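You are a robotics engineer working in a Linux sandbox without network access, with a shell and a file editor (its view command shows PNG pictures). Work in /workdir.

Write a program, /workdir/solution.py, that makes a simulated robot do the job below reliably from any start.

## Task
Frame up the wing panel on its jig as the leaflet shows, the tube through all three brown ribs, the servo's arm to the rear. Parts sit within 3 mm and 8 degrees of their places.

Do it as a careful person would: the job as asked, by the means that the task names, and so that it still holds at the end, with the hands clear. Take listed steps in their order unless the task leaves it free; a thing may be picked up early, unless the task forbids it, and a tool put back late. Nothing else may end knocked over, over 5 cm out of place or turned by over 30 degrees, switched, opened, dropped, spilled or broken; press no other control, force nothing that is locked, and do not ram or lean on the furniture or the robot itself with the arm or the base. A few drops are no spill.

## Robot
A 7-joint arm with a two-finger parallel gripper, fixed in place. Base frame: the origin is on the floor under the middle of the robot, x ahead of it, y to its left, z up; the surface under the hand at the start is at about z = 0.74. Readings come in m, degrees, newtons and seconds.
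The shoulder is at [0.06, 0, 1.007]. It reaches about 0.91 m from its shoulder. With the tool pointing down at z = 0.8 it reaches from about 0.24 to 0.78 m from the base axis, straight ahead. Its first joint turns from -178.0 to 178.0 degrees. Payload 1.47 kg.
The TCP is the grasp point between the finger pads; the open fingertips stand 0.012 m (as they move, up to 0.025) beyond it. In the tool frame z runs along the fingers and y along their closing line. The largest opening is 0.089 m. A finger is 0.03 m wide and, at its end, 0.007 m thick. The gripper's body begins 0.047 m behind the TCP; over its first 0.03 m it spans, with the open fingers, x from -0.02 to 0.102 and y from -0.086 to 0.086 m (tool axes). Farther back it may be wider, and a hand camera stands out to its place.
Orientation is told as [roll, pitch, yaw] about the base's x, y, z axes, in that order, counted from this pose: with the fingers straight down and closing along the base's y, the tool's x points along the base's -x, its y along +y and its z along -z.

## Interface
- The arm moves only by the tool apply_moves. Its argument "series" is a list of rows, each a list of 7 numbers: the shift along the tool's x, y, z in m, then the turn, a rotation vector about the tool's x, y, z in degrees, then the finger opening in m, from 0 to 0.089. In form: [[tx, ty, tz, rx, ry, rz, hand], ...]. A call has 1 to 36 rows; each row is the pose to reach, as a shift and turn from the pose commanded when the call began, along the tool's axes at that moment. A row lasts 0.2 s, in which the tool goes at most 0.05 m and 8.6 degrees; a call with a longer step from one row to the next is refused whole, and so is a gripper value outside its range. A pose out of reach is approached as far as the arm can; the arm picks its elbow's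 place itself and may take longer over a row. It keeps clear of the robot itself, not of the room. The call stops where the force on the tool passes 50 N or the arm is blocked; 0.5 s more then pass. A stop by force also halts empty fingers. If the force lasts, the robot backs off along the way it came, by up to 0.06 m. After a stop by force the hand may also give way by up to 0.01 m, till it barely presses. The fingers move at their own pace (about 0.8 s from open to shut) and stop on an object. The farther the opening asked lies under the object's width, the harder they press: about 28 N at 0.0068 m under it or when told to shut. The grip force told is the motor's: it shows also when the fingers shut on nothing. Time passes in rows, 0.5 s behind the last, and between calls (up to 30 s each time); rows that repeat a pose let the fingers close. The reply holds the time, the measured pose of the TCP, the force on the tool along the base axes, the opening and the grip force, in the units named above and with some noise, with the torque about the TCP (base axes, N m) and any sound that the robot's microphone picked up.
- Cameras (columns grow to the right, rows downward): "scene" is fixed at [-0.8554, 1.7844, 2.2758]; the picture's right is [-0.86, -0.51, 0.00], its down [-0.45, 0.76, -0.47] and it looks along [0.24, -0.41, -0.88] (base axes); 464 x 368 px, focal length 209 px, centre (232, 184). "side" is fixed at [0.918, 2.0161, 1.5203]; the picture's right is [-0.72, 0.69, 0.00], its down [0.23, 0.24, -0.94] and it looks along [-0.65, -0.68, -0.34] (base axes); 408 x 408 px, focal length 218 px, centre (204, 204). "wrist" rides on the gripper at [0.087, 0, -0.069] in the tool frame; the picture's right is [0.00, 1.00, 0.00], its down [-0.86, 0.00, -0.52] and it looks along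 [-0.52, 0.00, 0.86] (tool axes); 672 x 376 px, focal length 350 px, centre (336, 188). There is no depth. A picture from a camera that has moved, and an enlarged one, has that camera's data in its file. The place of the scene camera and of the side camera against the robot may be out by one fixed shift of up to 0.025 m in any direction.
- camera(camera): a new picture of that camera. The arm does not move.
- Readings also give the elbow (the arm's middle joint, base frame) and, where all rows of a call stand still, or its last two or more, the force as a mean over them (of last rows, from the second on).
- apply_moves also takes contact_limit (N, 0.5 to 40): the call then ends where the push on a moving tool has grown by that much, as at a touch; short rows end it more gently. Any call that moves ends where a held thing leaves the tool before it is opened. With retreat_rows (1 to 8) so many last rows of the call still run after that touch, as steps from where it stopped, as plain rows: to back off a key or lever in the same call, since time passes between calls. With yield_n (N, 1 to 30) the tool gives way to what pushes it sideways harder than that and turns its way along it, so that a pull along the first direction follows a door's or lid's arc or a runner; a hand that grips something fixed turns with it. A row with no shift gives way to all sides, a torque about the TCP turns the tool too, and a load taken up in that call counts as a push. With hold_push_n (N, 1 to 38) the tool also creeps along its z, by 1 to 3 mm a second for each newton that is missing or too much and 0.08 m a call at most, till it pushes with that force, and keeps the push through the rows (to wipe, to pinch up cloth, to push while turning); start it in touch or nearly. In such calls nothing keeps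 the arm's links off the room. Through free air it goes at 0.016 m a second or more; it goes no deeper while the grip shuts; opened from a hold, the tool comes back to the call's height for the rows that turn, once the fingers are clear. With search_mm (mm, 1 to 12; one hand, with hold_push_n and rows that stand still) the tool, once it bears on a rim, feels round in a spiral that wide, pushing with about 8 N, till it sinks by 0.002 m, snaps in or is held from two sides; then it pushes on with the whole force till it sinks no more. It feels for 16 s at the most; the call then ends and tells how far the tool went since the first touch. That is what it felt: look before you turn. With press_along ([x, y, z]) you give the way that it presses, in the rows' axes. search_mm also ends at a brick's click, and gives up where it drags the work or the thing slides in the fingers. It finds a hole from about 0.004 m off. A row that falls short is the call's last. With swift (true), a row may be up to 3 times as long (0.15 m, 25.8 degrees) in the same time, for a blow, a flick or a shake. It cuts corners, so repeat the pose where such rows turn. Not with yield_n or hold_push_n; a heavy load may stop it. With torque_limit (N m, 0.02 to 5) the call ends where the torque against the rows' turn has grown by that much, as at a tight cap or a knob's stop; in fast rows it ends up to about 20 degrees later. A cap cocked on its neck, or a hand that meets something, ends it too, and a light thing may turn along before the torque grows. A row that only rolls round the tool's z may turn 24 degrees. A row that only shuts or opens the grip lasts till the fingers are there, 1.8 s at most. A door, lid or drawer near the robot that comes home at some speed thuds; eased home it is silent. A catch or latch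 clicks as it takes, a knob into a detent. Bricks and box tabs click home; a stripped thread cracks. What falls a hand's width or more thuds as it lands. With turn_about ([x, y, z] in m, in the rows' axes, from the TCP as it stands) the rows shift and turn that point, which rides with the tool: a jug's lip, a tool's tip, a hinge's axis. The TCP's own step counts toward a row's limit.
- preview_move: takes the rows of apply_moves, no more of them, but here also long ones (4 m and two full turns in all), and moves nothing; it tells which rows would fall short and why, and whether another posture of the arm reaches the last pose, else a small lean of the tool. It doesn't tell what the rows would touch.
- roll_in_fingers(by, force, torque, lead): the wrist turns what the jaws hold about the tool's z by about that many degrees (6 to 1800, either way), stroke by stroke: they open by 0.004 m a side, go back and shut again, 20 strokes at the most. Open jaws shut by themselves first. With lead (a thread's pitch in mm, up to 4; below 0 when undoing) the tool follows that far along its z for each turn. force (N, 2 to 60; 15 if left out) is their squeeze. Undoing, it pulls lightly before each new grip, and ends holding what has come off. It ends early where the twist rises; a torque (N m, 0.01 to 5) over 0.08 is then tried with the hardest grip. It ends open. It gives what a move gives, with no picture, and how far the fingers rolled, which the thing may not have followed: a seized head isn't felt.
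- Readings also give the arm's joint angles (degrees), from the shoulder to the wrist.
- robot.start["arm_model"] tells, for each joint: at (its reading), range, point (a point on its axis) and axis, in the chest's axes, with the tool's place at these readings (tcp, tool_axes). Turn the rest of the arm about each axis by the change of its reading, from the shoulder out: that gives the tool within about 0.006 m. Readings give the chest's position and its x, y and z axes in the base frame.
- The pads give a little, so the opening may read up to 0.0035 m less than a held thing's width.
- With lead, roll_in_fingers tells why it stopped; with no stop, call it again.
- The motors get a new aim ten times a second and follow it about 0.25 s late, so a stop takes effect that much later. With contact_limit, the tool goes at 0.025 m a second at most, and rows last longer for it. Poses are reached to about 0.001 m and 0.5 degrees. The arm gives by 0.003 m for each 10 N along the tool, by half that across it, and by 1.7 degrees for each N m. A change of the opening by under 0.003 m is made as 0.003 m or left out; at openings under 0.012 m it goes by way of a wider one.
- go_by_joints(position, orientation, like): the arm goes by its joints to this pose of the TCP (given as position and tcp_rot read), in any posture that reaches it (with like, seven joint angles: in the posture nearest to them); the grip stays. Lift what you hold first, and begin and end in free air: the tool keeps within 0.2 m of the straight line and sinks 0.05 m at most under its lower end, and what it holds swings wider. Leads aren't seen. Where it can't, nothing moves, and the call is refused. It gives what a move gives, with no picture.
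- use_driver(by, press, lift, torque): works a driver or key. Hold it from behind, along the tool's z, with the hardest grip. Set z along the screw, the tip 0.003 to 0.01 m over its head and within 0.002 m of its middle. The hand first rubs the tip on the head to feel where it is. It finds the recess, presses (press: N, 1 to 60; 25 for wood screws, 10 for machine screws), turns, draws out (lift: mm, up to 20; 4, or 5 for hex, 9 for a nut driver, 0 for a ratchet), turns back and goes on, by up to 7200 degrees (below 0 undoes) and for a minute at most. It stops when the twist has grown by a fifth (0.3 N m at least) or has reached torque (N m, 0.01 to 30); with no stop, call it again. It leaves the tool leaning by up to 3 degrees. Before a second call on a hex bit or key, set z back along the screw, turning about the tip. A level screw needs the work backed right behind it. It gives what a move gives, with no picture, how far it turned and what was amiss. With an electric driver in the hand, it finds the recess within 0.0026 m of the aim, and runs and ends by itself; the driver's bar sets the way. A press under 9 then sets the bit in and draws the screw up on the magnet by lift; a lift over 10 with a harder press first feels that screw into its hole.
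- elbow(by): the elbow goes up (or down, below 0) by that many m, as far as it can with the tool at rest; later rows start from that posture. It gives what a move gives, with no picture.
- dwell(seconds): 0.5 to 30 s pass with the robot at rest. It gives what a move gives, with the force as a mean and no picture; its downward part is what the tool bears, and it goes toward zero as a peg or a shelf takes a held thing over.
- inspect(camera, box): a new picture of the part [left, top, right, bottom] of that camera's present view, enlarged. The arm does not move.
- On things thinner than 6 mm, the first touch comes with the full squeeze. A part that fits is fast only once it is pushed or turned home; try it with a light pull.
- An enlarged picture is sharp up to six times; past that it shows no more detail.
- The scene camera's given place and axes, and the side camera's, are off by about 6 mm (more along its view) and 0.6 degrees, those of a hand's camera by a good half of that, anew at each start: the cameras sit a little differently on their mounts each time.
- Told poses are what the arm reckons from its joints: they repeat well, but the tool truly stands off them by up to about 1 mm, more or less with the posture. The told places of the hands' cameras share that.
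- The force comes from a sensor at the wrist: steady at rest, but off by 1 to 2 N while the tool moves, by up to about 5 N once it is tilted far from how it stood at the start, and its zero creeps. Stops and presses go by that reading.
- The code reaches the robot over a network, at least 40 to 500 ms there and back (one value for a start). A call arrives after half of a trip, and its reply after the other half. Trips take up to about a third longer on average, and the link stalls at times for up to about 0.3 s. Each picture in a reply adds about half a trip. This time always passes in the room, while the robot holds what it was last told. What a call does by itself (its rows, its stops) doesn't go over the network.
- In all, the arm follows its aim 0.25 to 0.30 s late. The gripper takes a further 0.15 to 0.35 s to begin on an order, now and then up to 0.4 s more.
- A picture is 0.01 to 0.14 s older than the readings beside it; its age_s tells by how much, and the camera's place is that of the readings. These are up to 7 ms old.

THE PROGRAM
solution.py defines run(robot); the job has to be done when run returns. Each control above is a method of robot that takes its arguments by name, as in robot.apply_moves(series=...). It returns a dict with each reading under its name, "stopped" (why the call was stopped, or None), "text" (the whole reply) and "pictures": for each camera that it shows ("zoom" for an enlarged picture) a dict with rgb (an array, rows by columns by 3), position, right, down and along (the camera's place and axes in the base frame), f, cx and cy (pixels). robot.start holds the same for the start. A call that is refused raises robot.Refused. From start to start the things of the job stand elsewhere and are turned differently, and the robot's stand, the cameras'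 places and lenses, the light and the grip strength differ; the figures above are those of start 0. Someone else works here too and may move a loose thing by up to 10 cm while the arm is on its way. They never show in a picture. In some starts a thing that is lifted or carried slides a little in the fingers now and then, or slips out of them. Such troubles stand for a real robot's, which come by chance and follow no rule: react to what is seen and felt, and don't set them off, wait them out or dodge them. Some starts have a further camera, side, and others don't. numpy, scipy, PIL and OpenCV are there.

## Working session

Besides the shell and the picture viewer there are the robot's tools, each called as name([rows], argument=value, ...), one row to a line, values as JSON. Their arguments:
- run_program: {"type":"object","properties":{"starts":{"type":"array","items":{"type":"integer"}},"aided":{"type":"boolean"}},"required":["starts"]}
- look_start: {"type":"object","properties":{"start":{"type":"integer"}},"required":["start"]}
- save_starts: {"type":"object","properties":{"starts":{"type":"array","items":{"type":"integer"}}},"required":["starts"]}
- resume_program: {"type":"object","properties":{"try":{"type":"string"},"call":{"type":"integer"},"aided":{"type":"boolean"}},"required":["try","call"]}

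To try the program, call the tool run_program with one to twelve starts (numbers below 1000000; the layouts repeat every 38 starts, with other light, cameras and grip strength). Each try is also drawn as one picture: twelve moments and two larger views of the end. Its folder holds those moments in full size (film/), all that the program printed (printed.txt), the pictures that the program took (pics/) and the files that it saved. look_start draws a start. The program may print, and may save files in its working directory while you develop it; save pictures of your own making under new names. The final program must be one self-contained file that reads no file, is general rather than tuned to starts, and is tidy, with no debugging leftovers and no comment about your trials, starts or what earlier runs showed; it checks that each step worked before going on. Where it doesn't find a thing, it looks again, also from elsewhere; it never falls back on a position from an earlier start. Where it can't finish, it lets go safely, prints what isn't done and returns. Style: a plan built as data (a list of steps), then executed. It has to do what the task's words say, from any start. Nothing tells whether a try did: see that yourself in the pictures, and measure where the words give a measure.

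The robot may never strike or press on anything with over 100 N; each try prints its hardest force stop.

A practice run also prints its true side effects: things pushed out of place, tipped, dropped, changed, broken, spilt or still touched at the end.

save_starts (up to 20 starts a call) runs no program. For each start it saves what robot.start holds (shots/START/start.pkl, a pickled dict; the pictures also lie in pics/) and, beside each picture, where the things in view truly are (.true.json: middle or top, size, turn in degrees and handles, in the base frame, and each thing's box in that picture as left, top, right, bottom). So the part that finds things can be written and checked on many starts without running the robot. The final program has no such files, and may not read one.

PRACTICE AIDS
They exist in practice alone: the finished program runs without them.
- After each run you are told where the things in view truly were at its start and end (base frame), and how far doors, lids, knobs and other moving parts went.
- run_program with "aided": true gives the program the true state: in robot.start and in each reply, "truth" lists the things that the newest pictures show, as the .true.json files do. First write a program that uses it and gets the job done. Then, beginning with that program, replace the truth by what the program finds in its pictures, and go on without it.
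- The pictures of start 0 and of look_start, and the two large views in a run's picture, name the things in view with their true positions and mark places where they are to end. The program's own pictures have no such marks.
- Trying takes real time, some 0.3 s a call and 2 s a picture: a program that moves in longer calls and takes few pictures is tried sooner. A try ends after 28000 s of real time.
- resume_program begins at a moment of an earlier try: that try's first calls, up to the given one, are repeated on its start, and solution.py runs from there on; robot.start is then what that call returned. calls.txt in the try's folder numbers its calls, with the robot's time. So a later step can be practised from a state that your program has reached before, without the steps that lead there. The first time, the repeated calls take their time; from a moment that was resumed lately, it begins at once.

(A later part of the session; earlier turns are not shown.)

View /tmp/m.png

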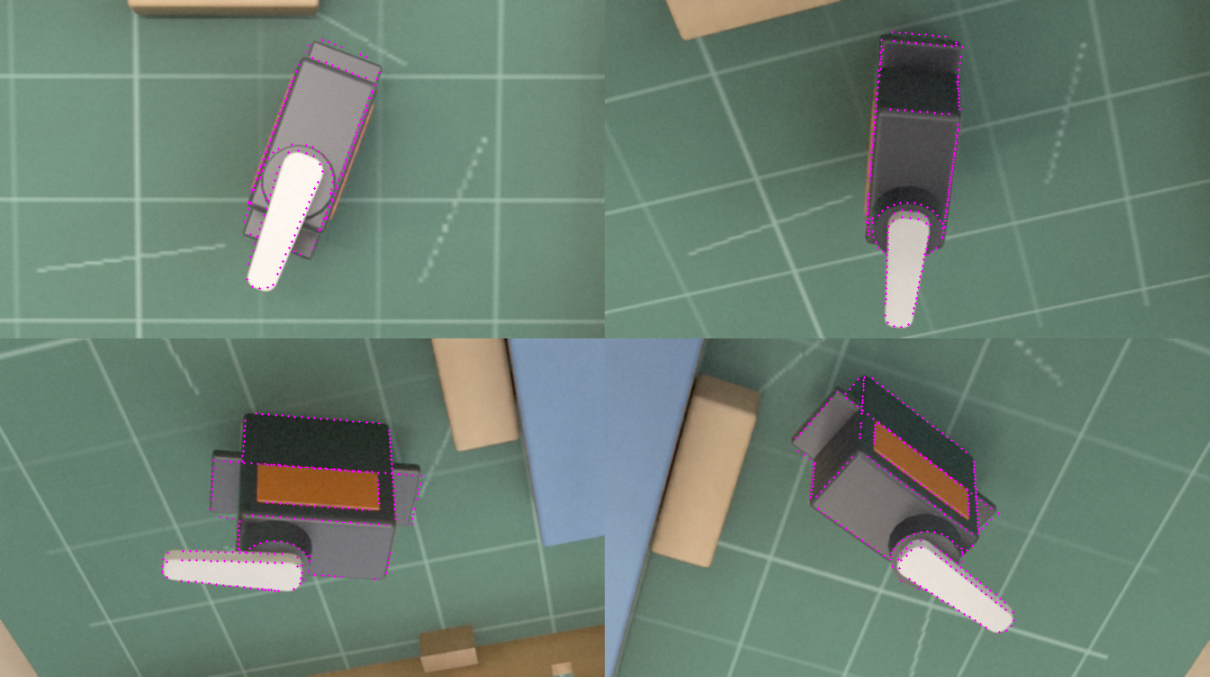

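```bash
cd /workdir/dev; wc -l src/*.py *.py; cat src/10_geom.py src/20_shapes.py
```

```text
    60 src/10_geom.py
   173 src/20_shapes.py
   225 src/30_vision.py
   135 src/40_arm.py
   267 src/50_job.py
    32 a1.py
    33 a2.py
    44 a3.py
    12 a4.py
    18 b1.py
    20 b2.py
    18 b3.py
    68 base.py
    12 c1.py
    27 dbg.py
    20 kin.py
   860 main.py
    12 mont.py
     7 off.py
    55 pfit.py
    25 t1.py
    88 t2.py
    18 t3.py
    22 t4.py
    21 t5.py
    41 trace.py
    68 vis0.py
  2381 total
"""Frames up the wing panel on its jig.

Lengths are in mm, angles in degrees, poses are 4 x 4 matrices. The jig's frame has its origin
in the middle of the jig's top, x towards the trailing edge, y towards the root and z up.
"""
from dataclasses import dataclass

import cv2
import numpy as np
from numpy.linalg import inv, norm
from scipy.spatial import ConvexHull
from scipy.spatial.transform import Rotation


class Trouble(Exception):
    """Something did not work out."""


# ---------------------------------------------------------------- poses

def frame(axes, origin):
    pose = np.eye(4)
    pose[:3, :3], pose[:3, 3] = axes, origin
    return pose


def at(x=0.0, y=0.0, z=0.0, yaw=0.0, pitch=0.0, roll=0.0):
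    return frame(Rotation.from_euler("xyz", [roll, pitch, yaw], degrees=True).as_matrix(), [x, y, z])


def twist(step):
    """The pose of a shift and a rotation vector."""
    return frame(Rotation.from_rotvec(step[3:6], degrees=True).as_matrix(), step[:3])


def gap(a, b):
    """The shift and rotation vector that lead from pose a to pose b, in a's axes."""
    step = inv(a) @ b
    return np.r_[step[:3, 3], Rotation.from_matrix(step[:3, :3]).as_rotvec(degrees=True)]


def apply(pose, points):
    return np.asarray(points, float) @ pose[:3, :3].T + pose[:3, 3]


def unit(vectors):
    return vectors / np.maximum(norm(vectors, axis=-1, keepdims=True), 1e-9)


def heading(pose):
    return np.degrees(np.arctan2(pose[1, 0], pose[0, 0]))


def wrap(angle):
    return (angle + 180) % 360 - 180


DOWN = at(roll=180)  # the fingers point down, the camera is on the +x side


# ---------------------------------------------------------------- shapes

def box(xs, ys, zs):
    return np.array([(x, y, z) for x in xs for y in ys for z in zs], float)


def plate(outline, half=1.5):
    """An x-z outline, thickened along y."""
    return np.array([(x, y, z) for x, z in outline for y in (-half, half)], float)


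def bar(section, half=172):
    """A y-z section, drawn out along x."""
    return np.array([(x, y, z) for y, z in section for x in (-half, half)], float)


def circle(a, b, radius, corners=24):
    turns = np.linspace(0, 2 * np.pi, corners, endpoint=False)
    return np.c_[a + radius * np.cos(turns), b + radius * np.sin(turns)]


def post(outline, low, high):
    """An x-y outline, drawn out along z."""
    return np.array([(x, y, z) for x, y in outline for z in (low, high)], float)


def dots(a, b, step):
    """Points spread along the segment from a to b, and its direction at each."""
    a, b = np.asarray(a, float), np.asarray(b, float)
    length = norm(b - a)
    count = max(int(length / step), 3 if length > 2.5 else 1)
    return a + np.outer((np.arange(count) + 0.5) / count, b - a), np.tile(unit(b - a), (count, 1))


class Solid:
    """A union of convex pieces that rays can be cast against."""

    def __init__(self, pieces):
        faces = [np.unique(ConvexHull(piece).equations.round(5), axis=0) for piece in pieces]
        most = max(map(len, faces))
        self.faces = np.array([np.resize(planes, (most, 4)) for planes in faces])
        self.corners = np.vstack(pieces)

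    def hit(self, eye, points, swell=0.0):
        """Where the ray from eye through each point first enters: 1 at the point, inf for a miss."""
        slope = self.faces[..., :3] @ (points - eye).T
        height = (self.faces[..., :3] @ eye + self.faces[..., 3] - swell)[..., None]
        crossing = -height / np.where(abs(slope) < 1e-9, 1e-9, slope)
        enter = np.where(slope <= -1e-9, crossing, 0).max(1)
        leave = np.where(slope > -1e-9, crossing, np.inf).min(1)
        return np.where(enter < leave, enter, np.inf).min(0)


class Shape(Solid):
    """A part's solid with its paint and points along its edges. Its origin is under its middle."""

    def __init__(self, paint, pieces):
        super().__init__(pieces)
        self.paint, self.pieces = paint, pieces
        self.hull = Solid([self.corners])
        self.size = np.ptp(self.corners, axis=0)
        rows = []
        for piece in pieces:
            hull = ConvexHull(piece)
            for i, neighbours in enumerate(hull.neighbors):
                for k, j in enumerate(neighbours):
                    one, two = hull.equations[i, :3], hull.equations[j, :3]
                    if i < j and one @ two < 0.9999:
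                        points, along = dots(*piece[np.delete(hull.simplices[i], k)], 2.5)
                        rows.append(np.c_[points, along, np.tile(np.r_[one, two], (len(points), 1))])
        self.edges = np.vstack(rows).reshape(-1, 4, 3)

    def outline(self, eye):
        """Points of the silhouette seen from eye, with their edge's and their outward direction."""
        points, along, one, two = self.edges.transpose(1, 0, 2)
        sight = eye - points
        rim = (one * sight).sum(1) * (two * sight).sum(1) < 0
        points, along, normal = points[rim], along[rim], (one + two)[rim]
        out = unit(np.cross(along, sight[rim]))
        out *= np.sign((out * normal).sum(1))[:, None]
        free = np.isinf(self.hit(eye, points + 0.15 * out)) & np.isinf(self.hit(eye, points + 0.8 * out))
        return points[free], along[free], out[free]

    def creases(self, eye):
        """Points of the sharp edges between two faces that are both seen from eye."""
        points, along, one, two = self.edges.transpose(1, 0, 2)
        sight = unit(eye - points)
        sharp = (np.minimum((one * sight).sum(1), (two * sight).sum(1)) > 0.15) & ((one * two).sum(1) < 0.5)
        for face, other in ((one, two), (two, one)):
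            sharp[sharp] = self.hit(eye, (points + 0.1 * face - 0.5 * other)[sharp]) > 1
        return points[sharp], along[sharp], (one - two)[sharp]


def rib_shape():
    return Shape("wood", [plate(outline) for outline in (
        [(-62, 0), (-62, 14), (-54, 20), (-44, 23.5), (-37, 24.4), (-36.2, 23.4), (-36.2, 0)],
        [(-36.2, 0), (-36.2, 19), (-33.75, 19), (-33.75, 0)],
        [(-33.75, 8.2), (-33.75, 19), (-30.25, 19), (-30.25, 8.2)],
        [(-30.25, 0), (-30.25, 19), (-27.8, 19), (-27.8, 0)],
        [(-27.8, 0), (-27.8, 24), (-27, 25), (-16, 24.8), (4, 22.5), (24, 19), (36.25, 15.7), (36.25, 0)],
        [(36.25, 6.2), (36.25, 15.7), (39.75, 14.8), (39.75, 6.2)],
        [(39.75, 0), (39.75, 14.8), (62, 9), (62, 0)])])


def spar_shape(height):
    """A comb: a rail with teeth between the slots for the ribs."""
    stops = np.r_[-173.75, STATIONS, 173.75]
    teeth = [(a + 1.75, b - 1.75) for a, b in zip(stops, stops[1:])]
    return Shape("wood", [box((-172, 172), (-1.5, 1.5), (0, height / 2))] + [
        plate([(a, height / 2), (a, height - 1), (a + (a > -172), height),
               (b - (b < 172), height), (b, height - 1), (b, height / 2)]) for a, b in teeth])


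STATIONS = np.arange(160, -161, -40)  # the ribs' places along the span, from the root on
MAT = -12                             # the height of the mat that the jig and the racks stand on

RIB, TALL_SPAR, LOW_SPAR = rib_shape(), spar_shape(16), spar_shape(12)
TOP_SPAR = Shape("black", [box((-172, 172), (-4, 4), (0, 6))])
LEADING_EDGE = Shape("wood", [bar([(5.5, 0), (5.5, 14), (0, 12.2), (-4, 8.6), (-5.5, 5), (-5.3, 1.5), (-4, 0)])])
TRAILING_EDGE = Shape("wood", [bar([(-13, 0), (-13, 9), (13, 2.5), (13, 0)])])
TUBE = Shape("black", [bar(circle(0, 4, 4), 75)])
MOUNT = Shape("yellow", [box((-31.5, 31.5), (-17.5, 17.5), (0, 2.5)), box((21, 26), (-6, 6), (2.5, 20))]
              + [box((-16.5, 16.5), (6.5 * side, 10.5 * side), (2.5, 11.5)) for side in (-1, 1)]
              + [box((12.2 * side, 16.5 * side), (-6.5, 6.5), (2.5, 11.5)) for side in (-1, 1)])
SERVO = Shape("black", [box((-11.5, 11.5), (-6, 6), (0, 23.5)),
                        box((-16, 16), (-5.8, 5.8), (9, 10.6)),
                        post(circle(5.5, 0, 5.5, 12), 23.5, 27.5),
                        post([(2, -2), (2, 2), (3.5, 3), (21, 2.2), (22, 1.2), (22, -1.2), (21, -2.2), (3.5, -3)],
                             28, 30)])


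def jig_lines():
    """The thin white lines of the plan on the jig."""
    lines = [((x, -170), (x, 170)) for x in (-76.9, 83.9)]
    lines += [((x, y - 35), (x, y - 5)) for x in (-66.15, -37.9, -34.2, 32.05, 36.05, 58.05) for y in STATIONS[:-1]]
    lines += [((a, y + side), (b, y + side)) for y in STATIONS[3:] for side in (-1.87, 1.87)
              for a, b in ((-63, -41), (-31, 29), (39, 55))]
    lines += [((a, y), (b, y)) for y in (-171.7, 172) for a, b in ((-75, -68), (60, 82))]
    return [np.vstack(rows) for rows in zip(*[dots((*a, 0), (*b, 0), 4) for a, b in lines])]


def jig_borders():
    """The borders of the jig's blue: points, their directions, and the way out of the blue."""
    borders = [((-88, 190), (100, 190)), ((100, 190), (100, -190)), ((100, -190), (-100, -190)),
               ((-100, -190), (-100, 118)), ((-90, 122), (-90, 188)),
               ((-31, -76.2), (29.4, -76.2)), ((29.4, -76.2), (29.4, -43.8)),
               ((29.4, -43.8), (-31, -43.8)), ((-31, -43.8), (-31, -76.2))]
    borders += [((-60 * side - 4, y + 2.2 * side), (60 * side - 4, y + 2.2 * side))[::-1]
                for y in STATIONS[:3] for side in (-1, 1)]
    points, along = [np.vstack(rows) for rows in zip(*[dots((*a, 0), (*b, 0), 4) for a, b in borders])]
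    return points, along, np.cross([0, 0, 1], along)


JIG_LINES, JIG_BORDERS = jig_lines(), jig_borders()
JIG = Solid([box((-100, 100), (-190, 190), (MAT, 0))])
JIG_FITTINGS = Solid([box((x - 8, x + 8), (y * 164, y * 178.5), (0, 9)) for x in (-36, 34) for y in (-1, 1)]
                     + [box((x - 3, x + 3), (y - 3, y + 3), (0, 9)) for x, y in
                        [(x, y) for x in (-80.5, 87.5) for y in (-145, -60, 60, 145)]
                        + [(x, y) for x in (-71.5, 67.5) for y in (-175.5, 175.5)]])


def finger_length(opening):
    """How far the fingertips stand beyond the TCP."""
    return np.interp(opening, (0, 12, 26, 40, 60, 89), (23.7, 24.65, 24.8, 23.7, 20.65, 11.8))


def fingers(opening):
    """What the fingers hide, in the tool's frame."""
    tip, inner = finger_length(opening), opening / 2
    return Solid([box(xs, (side * inner, side * (inner + thick)), (-60, tip - back)) for side in (-1, 1)
                  for xs, thick, back in (((-15, 15), 7.5, 0), ((-15, 15), 15, 12), ((-20, 20), 45, 26))])
```

```bash
cd /workdir/dev; cat src/30_vision.py
```

```text
# ---------------------------------------------------------------- pictures

JIG_BLUE = np.array([88, 123, 168])
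PAINTS = {  # per paint: a measure that is higher on it than round it, and the least step at its edge
    "wood": (lambda r, g, b: (r - b) / (r + b + 10), 0.12),
    "yellow": (lambda r, g, b: np.clip((r - b) / (r + b + 10), 0.2, 1), 0.12),
    "black": (lambda r, g, b: -np.log(np.sqrt((r - g) ** 2 + (g - b) ** 2) + 15), 0.25),
    "blue": (lambda r, g, b: (b - np.maximum(r, g)) / (b + np.maximum(r, g) + 10), 0.07),
    "line": (lambda r, g, b: np.log(r + g + b + 30), 0.03),
    "shade": (lambda r, g, b: np.log(r + g + b + 30), 0.08),
}


class View:
    """A picture of the hand camera, with the place of the camera and of what hides things from it."""

    def __init__(self, picture, balance, mounting):
        self.rgb = cv2.GaussianBlur(picture["rgb"].astype(np.float32), (0, 0), 0.6) * np.float32(balance)
        self.f, self.centre = picture["f"], np.array([picture["cx"], picture["cy"]]) - 0.5
        axes = Rotation.from_matrix(np.transpose([picture[k] for k in ("right", "down", "along")]))
        self.told = frame(axes.as_matrix(), np.array(picture["position"]) * 1000)
        self.pose = self.told @ mounting
        self.screens = []  # (solid, pose) of the fingers

    def channel(self, paint):
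        return PAINTS[paint][0](*cv2.split(self.rgb))

    def pixels(self, points, pose=np.eye(4)):
        """Where points given in the frame pose show; those behind the camera fall far outside."""
        seen = apply(inv(self.pose) @ pose, points)
        return seen[..., :2] / np.maximum(seen[..., 2:], 1e-3) * self.f + self.centre

    def inside(self, pixels, margin=0):
        return ((pixels > margin) & (pixels < np.array(self.rgb.shape[1::-1]) - 1 - margin)).all(-1)

    def ground(self, pixels, height):
        """The points at that height which show at these pixels."""
        rays = np.c_[(pixels - self.centre) / self.f, np.ones(len(pixels))] @ self.pose[:3, :3].T
        return self.pose[:3, 3] + rays * ((height - self.pose[2, 3]) / np.minimum(rays[:, 2], -1e-3))[:, None]

    def hit(self, solid, pose, points, swell=0.0):
        back = inv(pose)
        return solid.hit(apply(back, self.pose[:3, 3]), apply(back, points), swell)

    def clear(self, points, screens, swell=0.8):
        """Which points are in the picture and hidden neither by the fingers nor by these screens."""
        free = self.inside(self.pixels(points), 3)
        for solid, pose in [*self.screens, *screens]:
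            free[free] = self.hit(solid, pose, points[free], swell) > 1
        return free

    def trace(self, paint, pose, points, along, out, reach):
        """Looks across each point's edge, reach to either side, for the paint's border or a thin line."""
        spots = self.pixels(points, pose)
        tangent = unit(self.pixels(points + 0.1 * along, pose) - spots)
        normal = tangent[:, ::-1] * (-1, 1)
        if out is not None:
            normal *= np.sign(((self.pixels(points + 0.1 * out, pose) - spots) * normal).sum(1))[:, None]
        scale = self.f / apply(inv(self.pose) @ pose, points)[:, 2]
        span = max(reach * np.median(scale), 1.5)
        steps = np.arange(-np.ceil(span) - 4, np.ceil(span) + 4.1, 0.5)
        grid = np.float32(spots[:, None] + normal[:, None] * steps[:, None])
        colours = np.mean([cv2.remap(self.rgb, grid + np.float32(k * tangent[:, None]), None, cv2.INTER_CUBIC,
                                     borderMode=cv2.BORDER_REPLICATE) for k in (-1, 0, 1)], 0).clip(0)
        profile = PAINTS[paint][0](*np.moveaxis(colours, 2, 0))
        before, middle, after = profile[:, :-12], profile[:, 6:-6], profile[:, 12:]
        if out is None:
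            answer, strength = middle - (before + after) / 2, middle - np.maximum(before, after)
            merit = answer
        else:
            answer, strength = norm(colours[:, 4:-8] - colours[:, 8:-4], axis=2), before - after
            strength = abs(strength) if paint == "shade" else strength
            merit = np.sqrt(answer) * strength
        steps = steps[7:-7]
        left, peak, right = answer[:, :-2], answer[:, 1:-1], answer[:, 2:]
        good = (peak >= left) & (peak > right) & (strength[:, 1:-1] > PAINTS[paint][1])
        best = np.arange(len(points)), np.argmax(good * merit[:, 1:-1] * np.exp(-(steps / span) ** 2), 1)
        bend = np.minimum(left[best] - 2 * peak[best] + right[best], -1e-9)
        shift = steps[best[1]] + np.clip(0.25 * (left[best] - right[best]) / bend, -0.5, 0.5)
        found = good[best]
        return Match(self, points[found], (spots + normal * shift[:, None])[found], normal[found], scale[found],
                     len(points))


@dataclass
class Match:
    """Points of a model and the edges found for them in one view."""
    view: View
    points: np.ndarray
    spots: np.ndarray
    normals: np.ndarray
    scales: np.ndarray
    sought: int

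    def misses(self, pose):
        return ((self.view.pixels(self.points, pose) - self.spots) * self.normals).sum(1) / self.scales


def solve(misses, spread, start, width):
    """The step that makes the misses small, outliers aside, where it is expected within spread of zero."""
    step, stiffness = start.copy(), np.diag(1 / np.square(spread))
    for _ in range(5):
        miss = misses(step)
        slopes = np.transpose([(misses(step + 0.01 * nudge) - miss) / 0.01 for nudge in np.eye(len(step))])
        weighted = slopes.T / (1 + (miss / width) ** 2) / 0.3 ** 2
        step -= np.linalg.solve(weighted @ slopes + stiffness, weighted @ miss + stiffness @ step)
    return step


@dataclass
class Fit:
    """A fitted pose, the share of the model's visible points that lie on an edge there, and their number."""
    pose: np.ndarray
    share: float
    count: int
    matches: list


def fit(match, guess, spread, reaches, pivot=np.eye(4)):
    """Moves a model from guess onto the edges that match(pose, reach) finds; spread is in pivot's axes."""
    def posed(step):
        return guess @ pivot @ twist(step) @ inv(pivot)

    step = np.zeros(6)
    for reach in reaches:
        matches = match(posed(step), reach)
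        if sum(len(m.points) for m in matches) < 8:
            return Fit(guess, 0.0, 0, [])
        step = solve(lambda s: np.concatenate([m.misses(posed(s)) for m in matches]), spread, step, reach / 2.5)
    count = sum(np.sum(abs(m.misses(posed(step))) < 0.45) for m in matches)
    return Fit(posed(step), count / sum(m.sought for m in matches), int(count), matches)


def fit_shape(views, shape, guess, spread, reaches, others=(), pivot=np.eye(4)):
    """Fits a part by its edges. others are the (shape, pose) of parts that may hide it or blend with it."""
    def trace(view, pose, reach, paint, points, along, out):
        beside = apply(pose, points + 0.5 * out)
        free = view.clear(beside, [], swell=0.0) & view.clear(apply(pose, points - 0.5 * out), [], swell=0.0)
        for other, place in others:
            depth = view.hit(other.hull, place, beside[free], 0.3)
            free[free] = np.isinf(depth) if other.paint == paint else depth > 0.98
        return [view.trace(paint, pose, points[free], along[free], out[free], reach)] if free.any() else []

    def match(pose, reach):
        matches = []
        for view in views:
            eye = apply(inv(pose), view.pose[:3, 3])
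            matches += trace(view, pose, reach, shape.paint, *shape.outline(eye))
            if shape.paint == "yellow":
                matches += trace(view, pose, reach, "shade", *shape.creases(eye))
        return matches

    return fit(match, guess, spread, reaches, pivot)


def fit_jig(views, guess, others=(), rough=0):
    """Fits the jig by its printed lines and the borders of its blue. It may be rough mm off."""
    screens = [(shape.hull, place) for shape, place in others]

    def matcher(paint, points, along, out=None):
        def match(pose, reach):
            seen = [view.clear(apply(pose, points), [*screens, (JIG_FITTINGS, pose)]) for view in views]
            return [view.trace(paint, pose, points[free], along[free], None if out is None else out[free], reach)
                    for view, free in zip(views, seen) if free.any()]
        return match

    borders, lines = matcher("blue", *JIG_BORDERS), matcher("line", *JIG_LINES)
    if rough:
        guess = fit(borders, guess, (rough, rough, rough, 0.3, 0.3, 2), (rough, rough / 2, 2, 1.5)).pose
        return fit(lines, guess, (3, 3, 3, 1, 1, 1), (1.5, 1, 0.7, 0.7))
    return fit(lambda *place: lines(*place) + borders(*place), guess, (1, 1, 0.7, 0.05, 0.05, 0.2), (3, 1.5, 1, 0.7))


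def blobs(mask):
    """The pixels of each connected patch of a mask, the largest first."""
    count, labels, stats, _ = cv2.connectedComponentsWithStats(np.uint8(mask))
    for label in sorted(range(1, count), key=lambda k: -stats[k, cv2.CC_STAT_AREA]):
        yield np.argwhere(labels == label)[:, ::-1]


def rectangle(points):
    """The middle, length, width and heading of the smallest rectangle round some points."""
    middle, (a, b), angle = cv2.minAreaRect(np.float32(points[:, :2]))
    return np.array(middle), max(a, b), min(a, b), angle + 90 * (b > a)


def spot_jig(view, height):
    """The rough pose of the jig if the largest blue patch is all of it, and that patch's middle."""
    blue = view.channel("blue") > 0.05
    patch = next(blobs(cv2.morphologyEx(np.uint8(blue), cv2.MORPH_CLOSE, np.ones((7, 7)))), ())
    if len(patch) < 1500:
        return None, None
    middle, length, width, angle = rectangle(view.ground(patch, height))
    if abs(length - 380) > 30 or abs(width - 200) > 20:
        return None, middle
    poses = [at(*middle, height, angle + turn) for turn in (90, -90)]
    bays = [np.clip(view.pixels([0, -60, 0], pose).astype(int), 0, np.array(blue.shape[::-1]) - 1) for pose in poses]
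    return poses[np.argmax([view.channel("wood")[row, column] for column, row in bays])], middle




def spot_part(view, shape, jig, others):
    """The best fit of a loose part that stands upright anywhere in view, beside the jig."""
    r, g, b = cv2.split(view.rgb)
    if shape.paint == "yellow":
        mask, middle = (np.minimum(r, g) > 2 * b + 10) & (abs(r - g) < 0.3 * r), (0, 0, 5)
    else:
        mask, middle = (view.channel("black") > -3.5) & (g < 90) & (g < b + 4), (0, 0, 12)
    height = apply(jig, (0, 0, MAT + middle[2]))[2]
    pixels = np.argwhere(mask)[:, ::-1]
    screens = [(JIG, jig), *[(other.hull, place) for other, place in others]]
    hidden = ~view.clear(view.ground(pixels, height - 30), screens, swell=1.5)
    mask[tuple(pixels[hidden].T[::-1])] = False
    best = Fit(jig, 0.0, 0, [])
    for patch in list(blobs(cv2.morphologyEx(np.uint8(mask), cv2.MORPH_OPEN, np.ones((3, 3)))))[:8]:
        centre, length, width, _ = rectangle(view.ground(patch, height))
        if not (0.5 < length / shape.size[0] < 1.5 and width > 0.5 * shape.size[1]):
            continue
        for yaw in range(0, 360, 20):
            guess = at(*centre, height - middle[2], yaw)
            found = fit_shape([view], shape, guess, (5, 5, 1, 2, 2, 15), (6, 4, 2, 1, 0.7), others)
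            if found.count > 25 and found.share > best.share:
                best = found
    return best
```

```bash
cd /workdir/dev; cat src/40_arm.py src/50_job.py
```

```text
# ---------------------------------------------------------------- the arm and its camera

OPEN, SHUT = 89.0, 0.0
WRIST = (0, 0, -247)  # in the tool's frame
SHOULDER_REACH = 628  # how far from the shoulder the wrist's bend may go with the elbow still bent


class Arm:
    """Moves of the tool, in the base frame. Each starts from the measured pose."""

    def __init__(self, robot):
        self.robot, self.opening = robot, OPEN
        self.read(robot.start)
        self.shoulder = (np.array(robot.start["arm_model"]["point"][1]) + robot.start["chest position"]) * 1000

    def read(self, reply):
        self.reply = reply
        roll, pitch, yaw = reply["tcp_rot"]
        self.pose = at(*np.array(reply["position"]) * 1000, yaw, pitch, roll) @ at(pitch=180)
        self.width = reply["grip_width"] * 1000
        self.force = np.array(reply.get("mean force") or reply["contact_force"])

    def rows(self, steps, **options):
        """Runs steps (shift and rotation vector, in the tool's axes). Tells whether nothing stopped them."""
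        series = [[*map(float, step[:3] / 1000), *map(float, step[3:]), self.opening / 1000] for step in steps]
        self.read(self.robot.apply_moves(series=series, **options))
        return not self.reply["stopped"]

    def move(self, goal, pace=35.0, turn=7.0, rest=1, **options):
        """Goes straight to goal, by pace mm or turn degrees a row. Tells whether it got there."""
        while True:
            start, way = self.pose, gap(self.pose, goal)
            count = int(max(norm(way[:3]) / pace, norm(way[3:]) / turn)) + 1
            steps = [way * k / count for k in range(1, min(count, 32) + 1)]
            if not self.rows(steps + steps[-1:] * rest, **options):
                return False
            if norm(gap(start @ twist(steps[-1]), self.pose)[:3]) > 10:
                return False
            if count <= 32:
                return True

    def go(self, goal, **options):
        """A move through free air."""
        if not self.move(goal, **options):
            raise Trouble(f"the arm did not get through ({self.reply['stopped'] or 'out of reach'})")

    def rise(self, by, **options):
        self.go(at(z=by) @ self.pose, **options)

    def travel(self, goal):
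        """A longer move, with the wrist turning the way round that its last joint allows."""
        now, then = self.reply["joint angles"][6], self.wrist_turn(goal)
        if abs(now - then) > 120:
            middle = at(*(self.pose[:3, 3] + goal[:3, 3]) / 2) @ DOWN
            self.go(middle @ at(yaw=(now + then) / 2 - self.wrist_turn(middle)), rest=0)
        self.go(goal)

    def nudge(self, shift):
        """Shifts the tool's aim a little, in the base's axes, and lets the force settle."""
        if not self.rows([np.r_[shift @ self.pose[:3, :3], 0, 0, 0]] * 3):
            raise Trouble(f"the arm was stopped ({self.reply['stopped']})")

    def grip(self, opening):
        self.opening = float(opening)
        self.rows(np.zeros((1, 6)))

    def wait(self):
        self.read(self.robot.dwell(seconds=0.5))

    def reaches(self, pose):
        """Whether the tool can take this pose without stretching the arm out."""
        arm = apply(pose, WRIST) - self.shoulder
        along = arm @ pose[:3, 2]
        return np.hypot(along, norm(arm - along * pose[:3, 2]) - 76) < SHOULDER_REACH

    def within_reach(self, pose):
        """This pose, with the wrist leaning towards the shoulder as far as it has to."""
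        hinge = at(*pose[:3, 3], yaw=self.bearing(pose))
        poses = [hinge @ at(pitch=-lean) @ inv(hinge) @ pose for lean in range(40)]
        return next(filter(self.reaches, poses), pose)

    def bearing(self, pose):
        x, y, _ = apply(pose, WRIST) - self.shoulder
        return np.degrees(np.arctan2(y, x))

    def wrist_turn(self, pose):
        """The last joint's angle at this pose, if the elbow stands upright."""
        return wrap(self.bearing(pose) - heading(pose))

    def swing(self, goal):
        """Goes to goal by the joints, into the posture with the elbow upright. High over the table only."""
        roll, pitch, yaw = Rotation.from_matrix((goal @ at(pitch=180))[:3, :3]).as_euler("xyz", degrees=True)
        like = [self.bearing(goal), 10, 0, 110, 0, 60, np.clip(self.wrist_turn(goal), -170, 170)]
        try:
            self.read(self.robot.go_by_joints(position=[float(v) for v in goal[:3, 3] / 1000],
                                              orientation=[float(roll), float(pitch), float(yaw)],
                                              like=[float(v) for v in like]))
        except self.robot.Refused as refusal:
            raise Trouble(f"the arm cannot get there ({refusal})")
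        if self.reply["stopped"]:
            raise Trouble(f"the arm was stopped ({self.reply['stopped']})")
        self.wait()


class Eye:
    """The hand camera, and how it really sits on the hand."""

    def __init__(self, arm):
        self.arm, self.balance, self.mounting = arm, np.ones(3), np.eye(4)
        self.seat = inv(arm.pose) @ View(arm.robot.start["pictures"]["wrist"], self.balance, self.mounting).told

    def view(self, picture):
        view = View(picture, self.balance, self.mounting)
        view.tool = view.told @ inv(self.seat)
        view.screens = [(fingers(self.arm.width), view.tool)]
        return view

    def look(self):
        return self.view(self.arm.robot.camera(camera="wrist")["pictures"]["wrist"])

    def zoom(self, wide, points, margin=12):
        """An enlarged picture of the part of the wide view that holds these points."""
        spots, size = wide.pixels(points), np.array(wide.rgb.shape[1::-1])
        low = np.clip(spots.min(0) - margin, 0, size - 30)
        high = np.clip(spots.max(0) + margin, low + 30, size)
        reply = self.arm.robot.inspect(camera="wrist", box=[int(v) for v in (*low, *high)])
        return self.view(reply["pictures"]["zoom"])

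    def stance(self, target, distance, yaw, pitch=0.0, above=8.0):
        """The tool's pose from which target shows that far away, that many degrees over the picture's middle."""
        tool = at(yaw=yaw, pitch=pitch) @ DOWN
        camera = tool @ self.seat @ self.mounting @ at(roll=above)
        return at(*(np.asarray(target) - apply(camera, (0, 0, distance)))) @ tool


# ---------------------------------------------------------------- the job

TABLE = 740  # about the height of the table
CRUISE = 65  # the fingertips' height over the jig on the way


@dataclass(eq=False)
class Part:
    name: str
    shape: Shape
    home: np.ndarray   # where the kit's racks hold it, in the jig's frame; None if it lies loose
    place: np.ndarray  # where it belongs, in the jig's frame or in that of its base
    hold: np.ndarray   # where on it the fingertips meet, with y as their closing line
    width: float       # what the pads have between them
    entry: float       # how high over its place it is clear of its guides
    base: "Part" = None

    @property
    def long(self):
        return self.shape.size[0] > 200


class Builder:
    def __init__(self, robot, parts):
        self.arm = Arm(robot)
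        self.eye = Eye(self.arm)
        self.jig = None
        self.lying = {part: part.home for part in parts}  # where each part was last known, in the jig's frame

    def find_jig(self):
        """Looks from the start, then from above each blue patch, then round the table."""
        view = self.eye.view(self.arm.robot.start["pictures"]["wrist"])
        lookouts = [apply(at(yaw=yaw), (520, 0, 0))[:2] for yaw in (0, -40, 40, -80, 80)]
        _, middle = spot_jig(view, TABLE - 2 * MAT)
        for _ in range(10):
            if middle is None and not lookouts:
                break
            x, y = lookouts.pop(0) if middle is None else middle
            self.arm.swing(self.eye.stance((x, y, TABLE), 400, np.degrees(np.arctan2(y, x)), -20))
            view = self.eye.look()
            pose, seen = spot_jig(view, TABLE - 2 * MAT)
            if pose is not None:
                self.jig = pose
                return
            middle = seen if seen is not None and norm(seen - (x, y)) > 30 else None
        raise Trouble("the jig is not to be seen")

    def calibrate(self):
        """Finds the camera's seat and colour cast and the jig's pose from views of the jig all round."""
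        sights, seats = [], []
        for y, distance, yaw, pitch in ((0, 270, 0, -25), (110, 190, 0, -10), (-110, 190, 0, -10), (0, 200, 0, -30),
                                        (0, 200, 0, 5), (0, 210, 90, -25), (0, 210, 90, 10), (0, 210, -90, 10),
                                        (0, 210, -90, -25)):
            self.arm.swing(self.eye.stance(apply(self.jig, (0, y, 0)), distance, heading(self.jig) + yaw, pitch))
            view = self.eye.look()
            seats.append(gap(self.eye.seat, inv(self.arm.pose) @ view.told))
            found = fit_jig([view], self.jig, rough=12)
            if found.share > 0.7:
                sights.append((view, inv(view.pose) @ found.pose))
                self.jig = found.pose
        if len(sights) < 6:
            raise Trouble("the jig's plan cannot be made out")

        def misses(step):
            jig = self.jig @ twist(step[6:])
            return np.concatenate([gap(jig, view.told @ twist(step) @ seen) * (1, 1, 1, 5, 5, 5)
                                   for view, seen in sights])

        step = np.zeros(12)
        for width in (20, 1):
            step = solve(misses, (5, 5, 5, 1, 1, 1) * 2, step, width)
        self.jig = self.jig @ twist(step[6:])
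        self.eye.mounting = twist(step)
        self.eye.seat = self.eye.seat @ twist(np.mean(seats, 0))
        view, seen = sights[0]
        spots = view.pixels([(x, y - 20, 0) for x in (-50, 10, 45, 70) for y in STATIONS[:-1]], view.pose @ seen)
        columns, rows = spots[view.inside(spots)].astype(int).T
        blue = np.median(view.rgb[rows, columns], 0) / JIG_BLUE
        self.eye.balance = blue.mean() / blue

    # ---- finding parts

    def others(self, part):
        return [(other.shape, self.jig @ pose) for other, pose in self.lying.items()
                if other is not part and pose is not None]

    def aloft(self, tool, height=CRUISE):
        """This pose of the tool, raised or lowered till the fingertips are that high over the jig."""
        tips = apply(inv(self.jig) @ tool, (0, 0, finger_length(self.arm.opening)))
        return at(z=height - tips[2]) @ tool

    def cruise(self, tool, height=CRUISE):
        """Goes up, over and down to this pose of the tool, clear of all that is on the table."""
        if self.aloft(self.arm.pose, height)[2, 3] > self.arm.pose[2, 3] + 3:
            self.arm.go(self.aloft(self.arm.pose, height), pace=20, rest=0)
        if self.aloft(tool, height)[2, 3] > tool[2, 3] + 3:
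            self.arm.travel(self.aloft(tool, height))
            self.arm.go(tool, pace=12)
        else:
            self.arm.travel(tool)

    def survey(self, part, pose):
        """Pictures of a part from either side of where the fingers would take it."""
        spot = pose @ part.hold
        yaw = heading(spot) + 180 * (abs(self.arm.wrist_turn(spot @ DOWN)) > 120)
        stops = [(-200, -40), (-200, 40), (20, 40), (20, -40)] if part.long else [(-10, -40), (-10, 40)]
        views = []
        for x, y in stops:
            tool = self.aloft(at(*spot[:3, 3], yaw) @ at(x, y) @ DOWN, 48)
            self.cruise(self.arm.within_reach(tool), 48)
            views.append(self.eye.look())
        return views

    def search(self, part):
        """Looks over the table in front of the jig for a loose part."""
        for x, y in ((-165, -110), (-165, 90)):
            self.cruise(self.eye.stance(apply(self.jig, (x, y, MAT)), 250, heading(self.jig), -10, above=10))
            view = self.eye.look()
            found = spot_part(view, part.shape, self.jig, self.others(part))
            if found.share > 0.55:
                return found.pose
        raise Trouble("it is not to be seen")

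    def locate(self, part):
        pose = self.search(part) if self.lying[part] is None else self.jig @ self.lying[part]
        views = self.survey(part, pose)
        spread = (3, 3, 3, 8, 8, 8) if part.home is None else (3, 3, 1, 2, 0.3, 2)
        found = fit_shape(views, part.shape, pose, spread, (3, 2, 1, 0.7), self.others(part))
        if found.share < 0.55:
            self.lying[part] = None
            raise Trouble("it is not where it was")
        self.lying[part] = inv(self.jig) @ found.pose
        return found.pose

    # ---- moving parts

    def grasp(self, part, pose):
        """The tool's pose for taking a part that lies at pose."""
        holds = [part.hold] + [part.hold @ at(yaw=180)] * (part.shape is MOUNT)
        spot = min((pose @ hold for hold in holds), key=lambda spot: abs(self.arm.wrist_turn(spot @ DOWN)))
        roll = np.degrees(np.arcsin(spot[2, 1]))
        spot = spot @ at(roll=-roll * (abs(roll) < 6))
        tools = [spot @ at(z=15 * np.sin(np.radians(lean)), pitch=-lean) @ DOWN @ at(z=-finger_length(part.width))
                 for lean in range(30)]
        return next((tool for tool in tools if self.arm.reaches(self.aloft(tool))), tools[0])

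    def take(self, part):
        """Picks a part up. Gives its pose in the tool's frame."""
        arm = self.arm
        arm.opening = part.width + 11
        pose = self.locate(part)
        self.cruise(at(z=25) @ self.grasp(part, pose), 48)
        last = fit_shape([self.eye.look()], part.shape, pose, (0.05 if part.long else 1, 1, 0.05, 0.1, 0.05, 1),
                         (2, 1, 0.7), self.others(part))
        if last.share < 0.4:
            raise Trouble("it is not where it was")
        tool = self.grasp(part, last.pose)
        if not (arm.move(tool @ at(z=-6), pace=5, contact_limit=6) and arm.move(tool, pace=2, contact_limit=6)):
            raise Trouble("the fingers met something on the way down")
        spot = inv(tool) @ last.pose
        x, _, z, _, pitch, _ = gap(arm.pose, tool)
        arm.grip(SHUT)
        arm.wait()
        if abs(arm.width - part.width) > 1.5:
            raise Trouble("the fingers did not get hold of it")
        arm.rise(14, pace=5, rest=0)
        return at(x, 0, z, pitch=pitch) @ spot

    def place_of(self, part):
        return part.place if part.base is None else self.lying[part.base] @ part.place

    def sight(self, part, held, height):
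        """Carries a part to that height over its place and sees both it and the jig from there."""
        self.cruise(at(z=height) @ self.jig @ self.place_of(part) @ inv(held))
        view = self.eye.look()
        spread = (0.01, 0.7, 0.01, 0.01, 0.01, 1)
        found = fit_shape([view], part.shape, view.tool @ held, spread, (2, 1, 0.7), self.others(part), part.hold)
        jig = fit_jig([view], self.jig, [*self.others(part), (part.shape, found.pose)]).pose
        held = inv(view.tool) @ found.pose
        return jig @ self.place_of(part) @ inv(held), held

    def sink(self, goal):
        """Lowers the tool to goal, giving way sideways, till something bears it. Tells how high it stays."""
        arm, zero = self.arm, self.arm.force
        while True:
            left, push = goal[:3, 3] - arm.pose[:3, 3], arm.force - zero
            if push[2] > 5 + 3 * (left[2] < -2) or left[2] > 3:
                break
            aside = 0.15 * push[:2] if norm(push) > 1 else 0.6 * left[:2]
            arm.nudge((*aside, -2 if push[2] < 3 else -1.2))
        arm.nudge(push * (0.15, 0.15, 0.5))
        return -left[2]

    def lower(self, part, held):
        """Sets a held part down into its guides, feeling about for them where it rests on their rim."""
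        arm = self.arm
        goal, held = self.sight(part, held, part.entry + 8)
        for x, y in [(0, 0), (0.7, 0), (-0.7, 0), (0, 0.8), (0, -0.8), (1.4, 0), (-1.4, 0), (0, 1.6), (0, -1.6)]:
            aim = goal @ held @ at(x, y) @ inv(held)
            arm.go(at(z=part.entry + 3) @ aim, pace=3)
            arm.go(at(z=part.entry + 1) @ aim, rest=2)
            if self.sink(aim) < 2.5:
                return
            arm.rise(2)
        raise Trouble("it does not go into its place")

    def thread(self, part, held):
        """Pushes a held tube through the root ribs, feeling about for a hole where its tip meets a rib."""
        arm = self.arm
        goal, held = self.sight(part, held, 25)
        axis = (goal @ held)[:3, 0]
        start = at(*-104 * axis) @ goal
        arm.go(at(z=25) @ start)
        arm.go(at(*-6 * axis) @ start, pace=5)
        arm.go(start, pace=2)
        for offset in [(0, 0), *feelers(0.7, 3)]:
            line = at(*(goal @ held)[:3, 1:3] @ offset) @ goal
            left = (line[:3, 3] - arm.pose[:3, 3]) @ axis
            arm.move(at(*-(left + 2) * axis) @ line, pace=2, rest=0)
            arm.move(at(*-(left + 1) * axis) @ line, pace=2, rest=0)
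            if arm.move(line, pace=2, contact_limit=5):
                return
        raise Trouble("it does not go through the ribs")

    def let_go(self, part):
        self.arm.grip(part.width + 7)
        self.arm.rise(25, pace=6, rest=0)

    def error(self, part):
        """How far a part that was put down sits from its place, at its worst corner."""
        place = self.place_of(part)
        views = self.survey(part, self.jig @ place)
        jig = fit_jig(views, self.jig, [*self.others(part), (part.shape, self.jig @ place)]).pose
        found = fit_shape(views, part.shape, jig @ place, (2, 2, 3, 3, 2, 2), (4, 2, 1, 0.7), self.others(part))
        self.lying[part] = inv(jig) @ found.pose
        corners = part.shape.corners
        return norm(apply(self.lying[part], corners) - apply(place, corners), axis=1).max()


def feelers(step, rings):
    """Offsets on rings round the origin, the nearest first."""
    return [offset for ring in range(1, rings + 1) for offset in circle(0, 0, step * ring, 6 * ring)]


def make_plan():
    """The leaflet's steps: how each part goes in, and the part."""
    def strip(name, shape, y, z, place, tips, width, entry):
        return Builder.lower, Part(name, shape, at(-20, y, z), place, at(-20, 0, tips), width, entry)

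    def rib(name, rack, station):
        return Builder.lower, Part(name, RIB, at(*rack, MAT), at(-4, station), at(3, 0, 8), 3, 16)

    brown = [(-109, 227), (56, 301), (-109, 338)]
    pale = [(-109, 264), (56, 264), (-109, 301), (56, 338), (-109, 375), (56, 375)]
    mount = Part("servo mount", MOUNT, None, at(-1, -60), at(23.5, 0, 13.5, yaw=90), 5, 25)
    return [
        strip("tall spar", TALL_SPAR, -226, MAT, at(-36, 0, 0, -90), 3, 3, 11),
        strip("low spar", LOW_SPAR, -260, MAT, at(34, 0, 0, -90), 3, 3, 11),
        *[rib(f"brown rib {k + 1}", rack, STATIONS[k]) for k, rack in enumerate(brown)],
        *[rib(f"pale rib {k + 1}", rack, STATIONS[k + 3]) for k, rack in enumerate(pale)],
        (Builder.thread, Part("tube", TUBE, at(-150, 110, -4, -90), at(-14, 142, 7.5, -90), at(-62), 8, 0)),
        (Builder.lower, mount),
        (Builder.lower, Part("servo", SERVO, None, at(z=2.5), at(z=13), 12, 10, base=mount)),
        strip("trailing edge", TRAILING_EDGE, -374, -2, at(71.2, 0, 0, -90), -1, 26, 12),
        strip("leading edge", LEADING_EDGE, -328, -2, at(-71.7, 0, 0, -90), 1, 11, 16),
        strip("top spar", TOP_SPAR, -294, -2, at(-36, 0, 19, -90), -1, 8, 7),
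    ]
```

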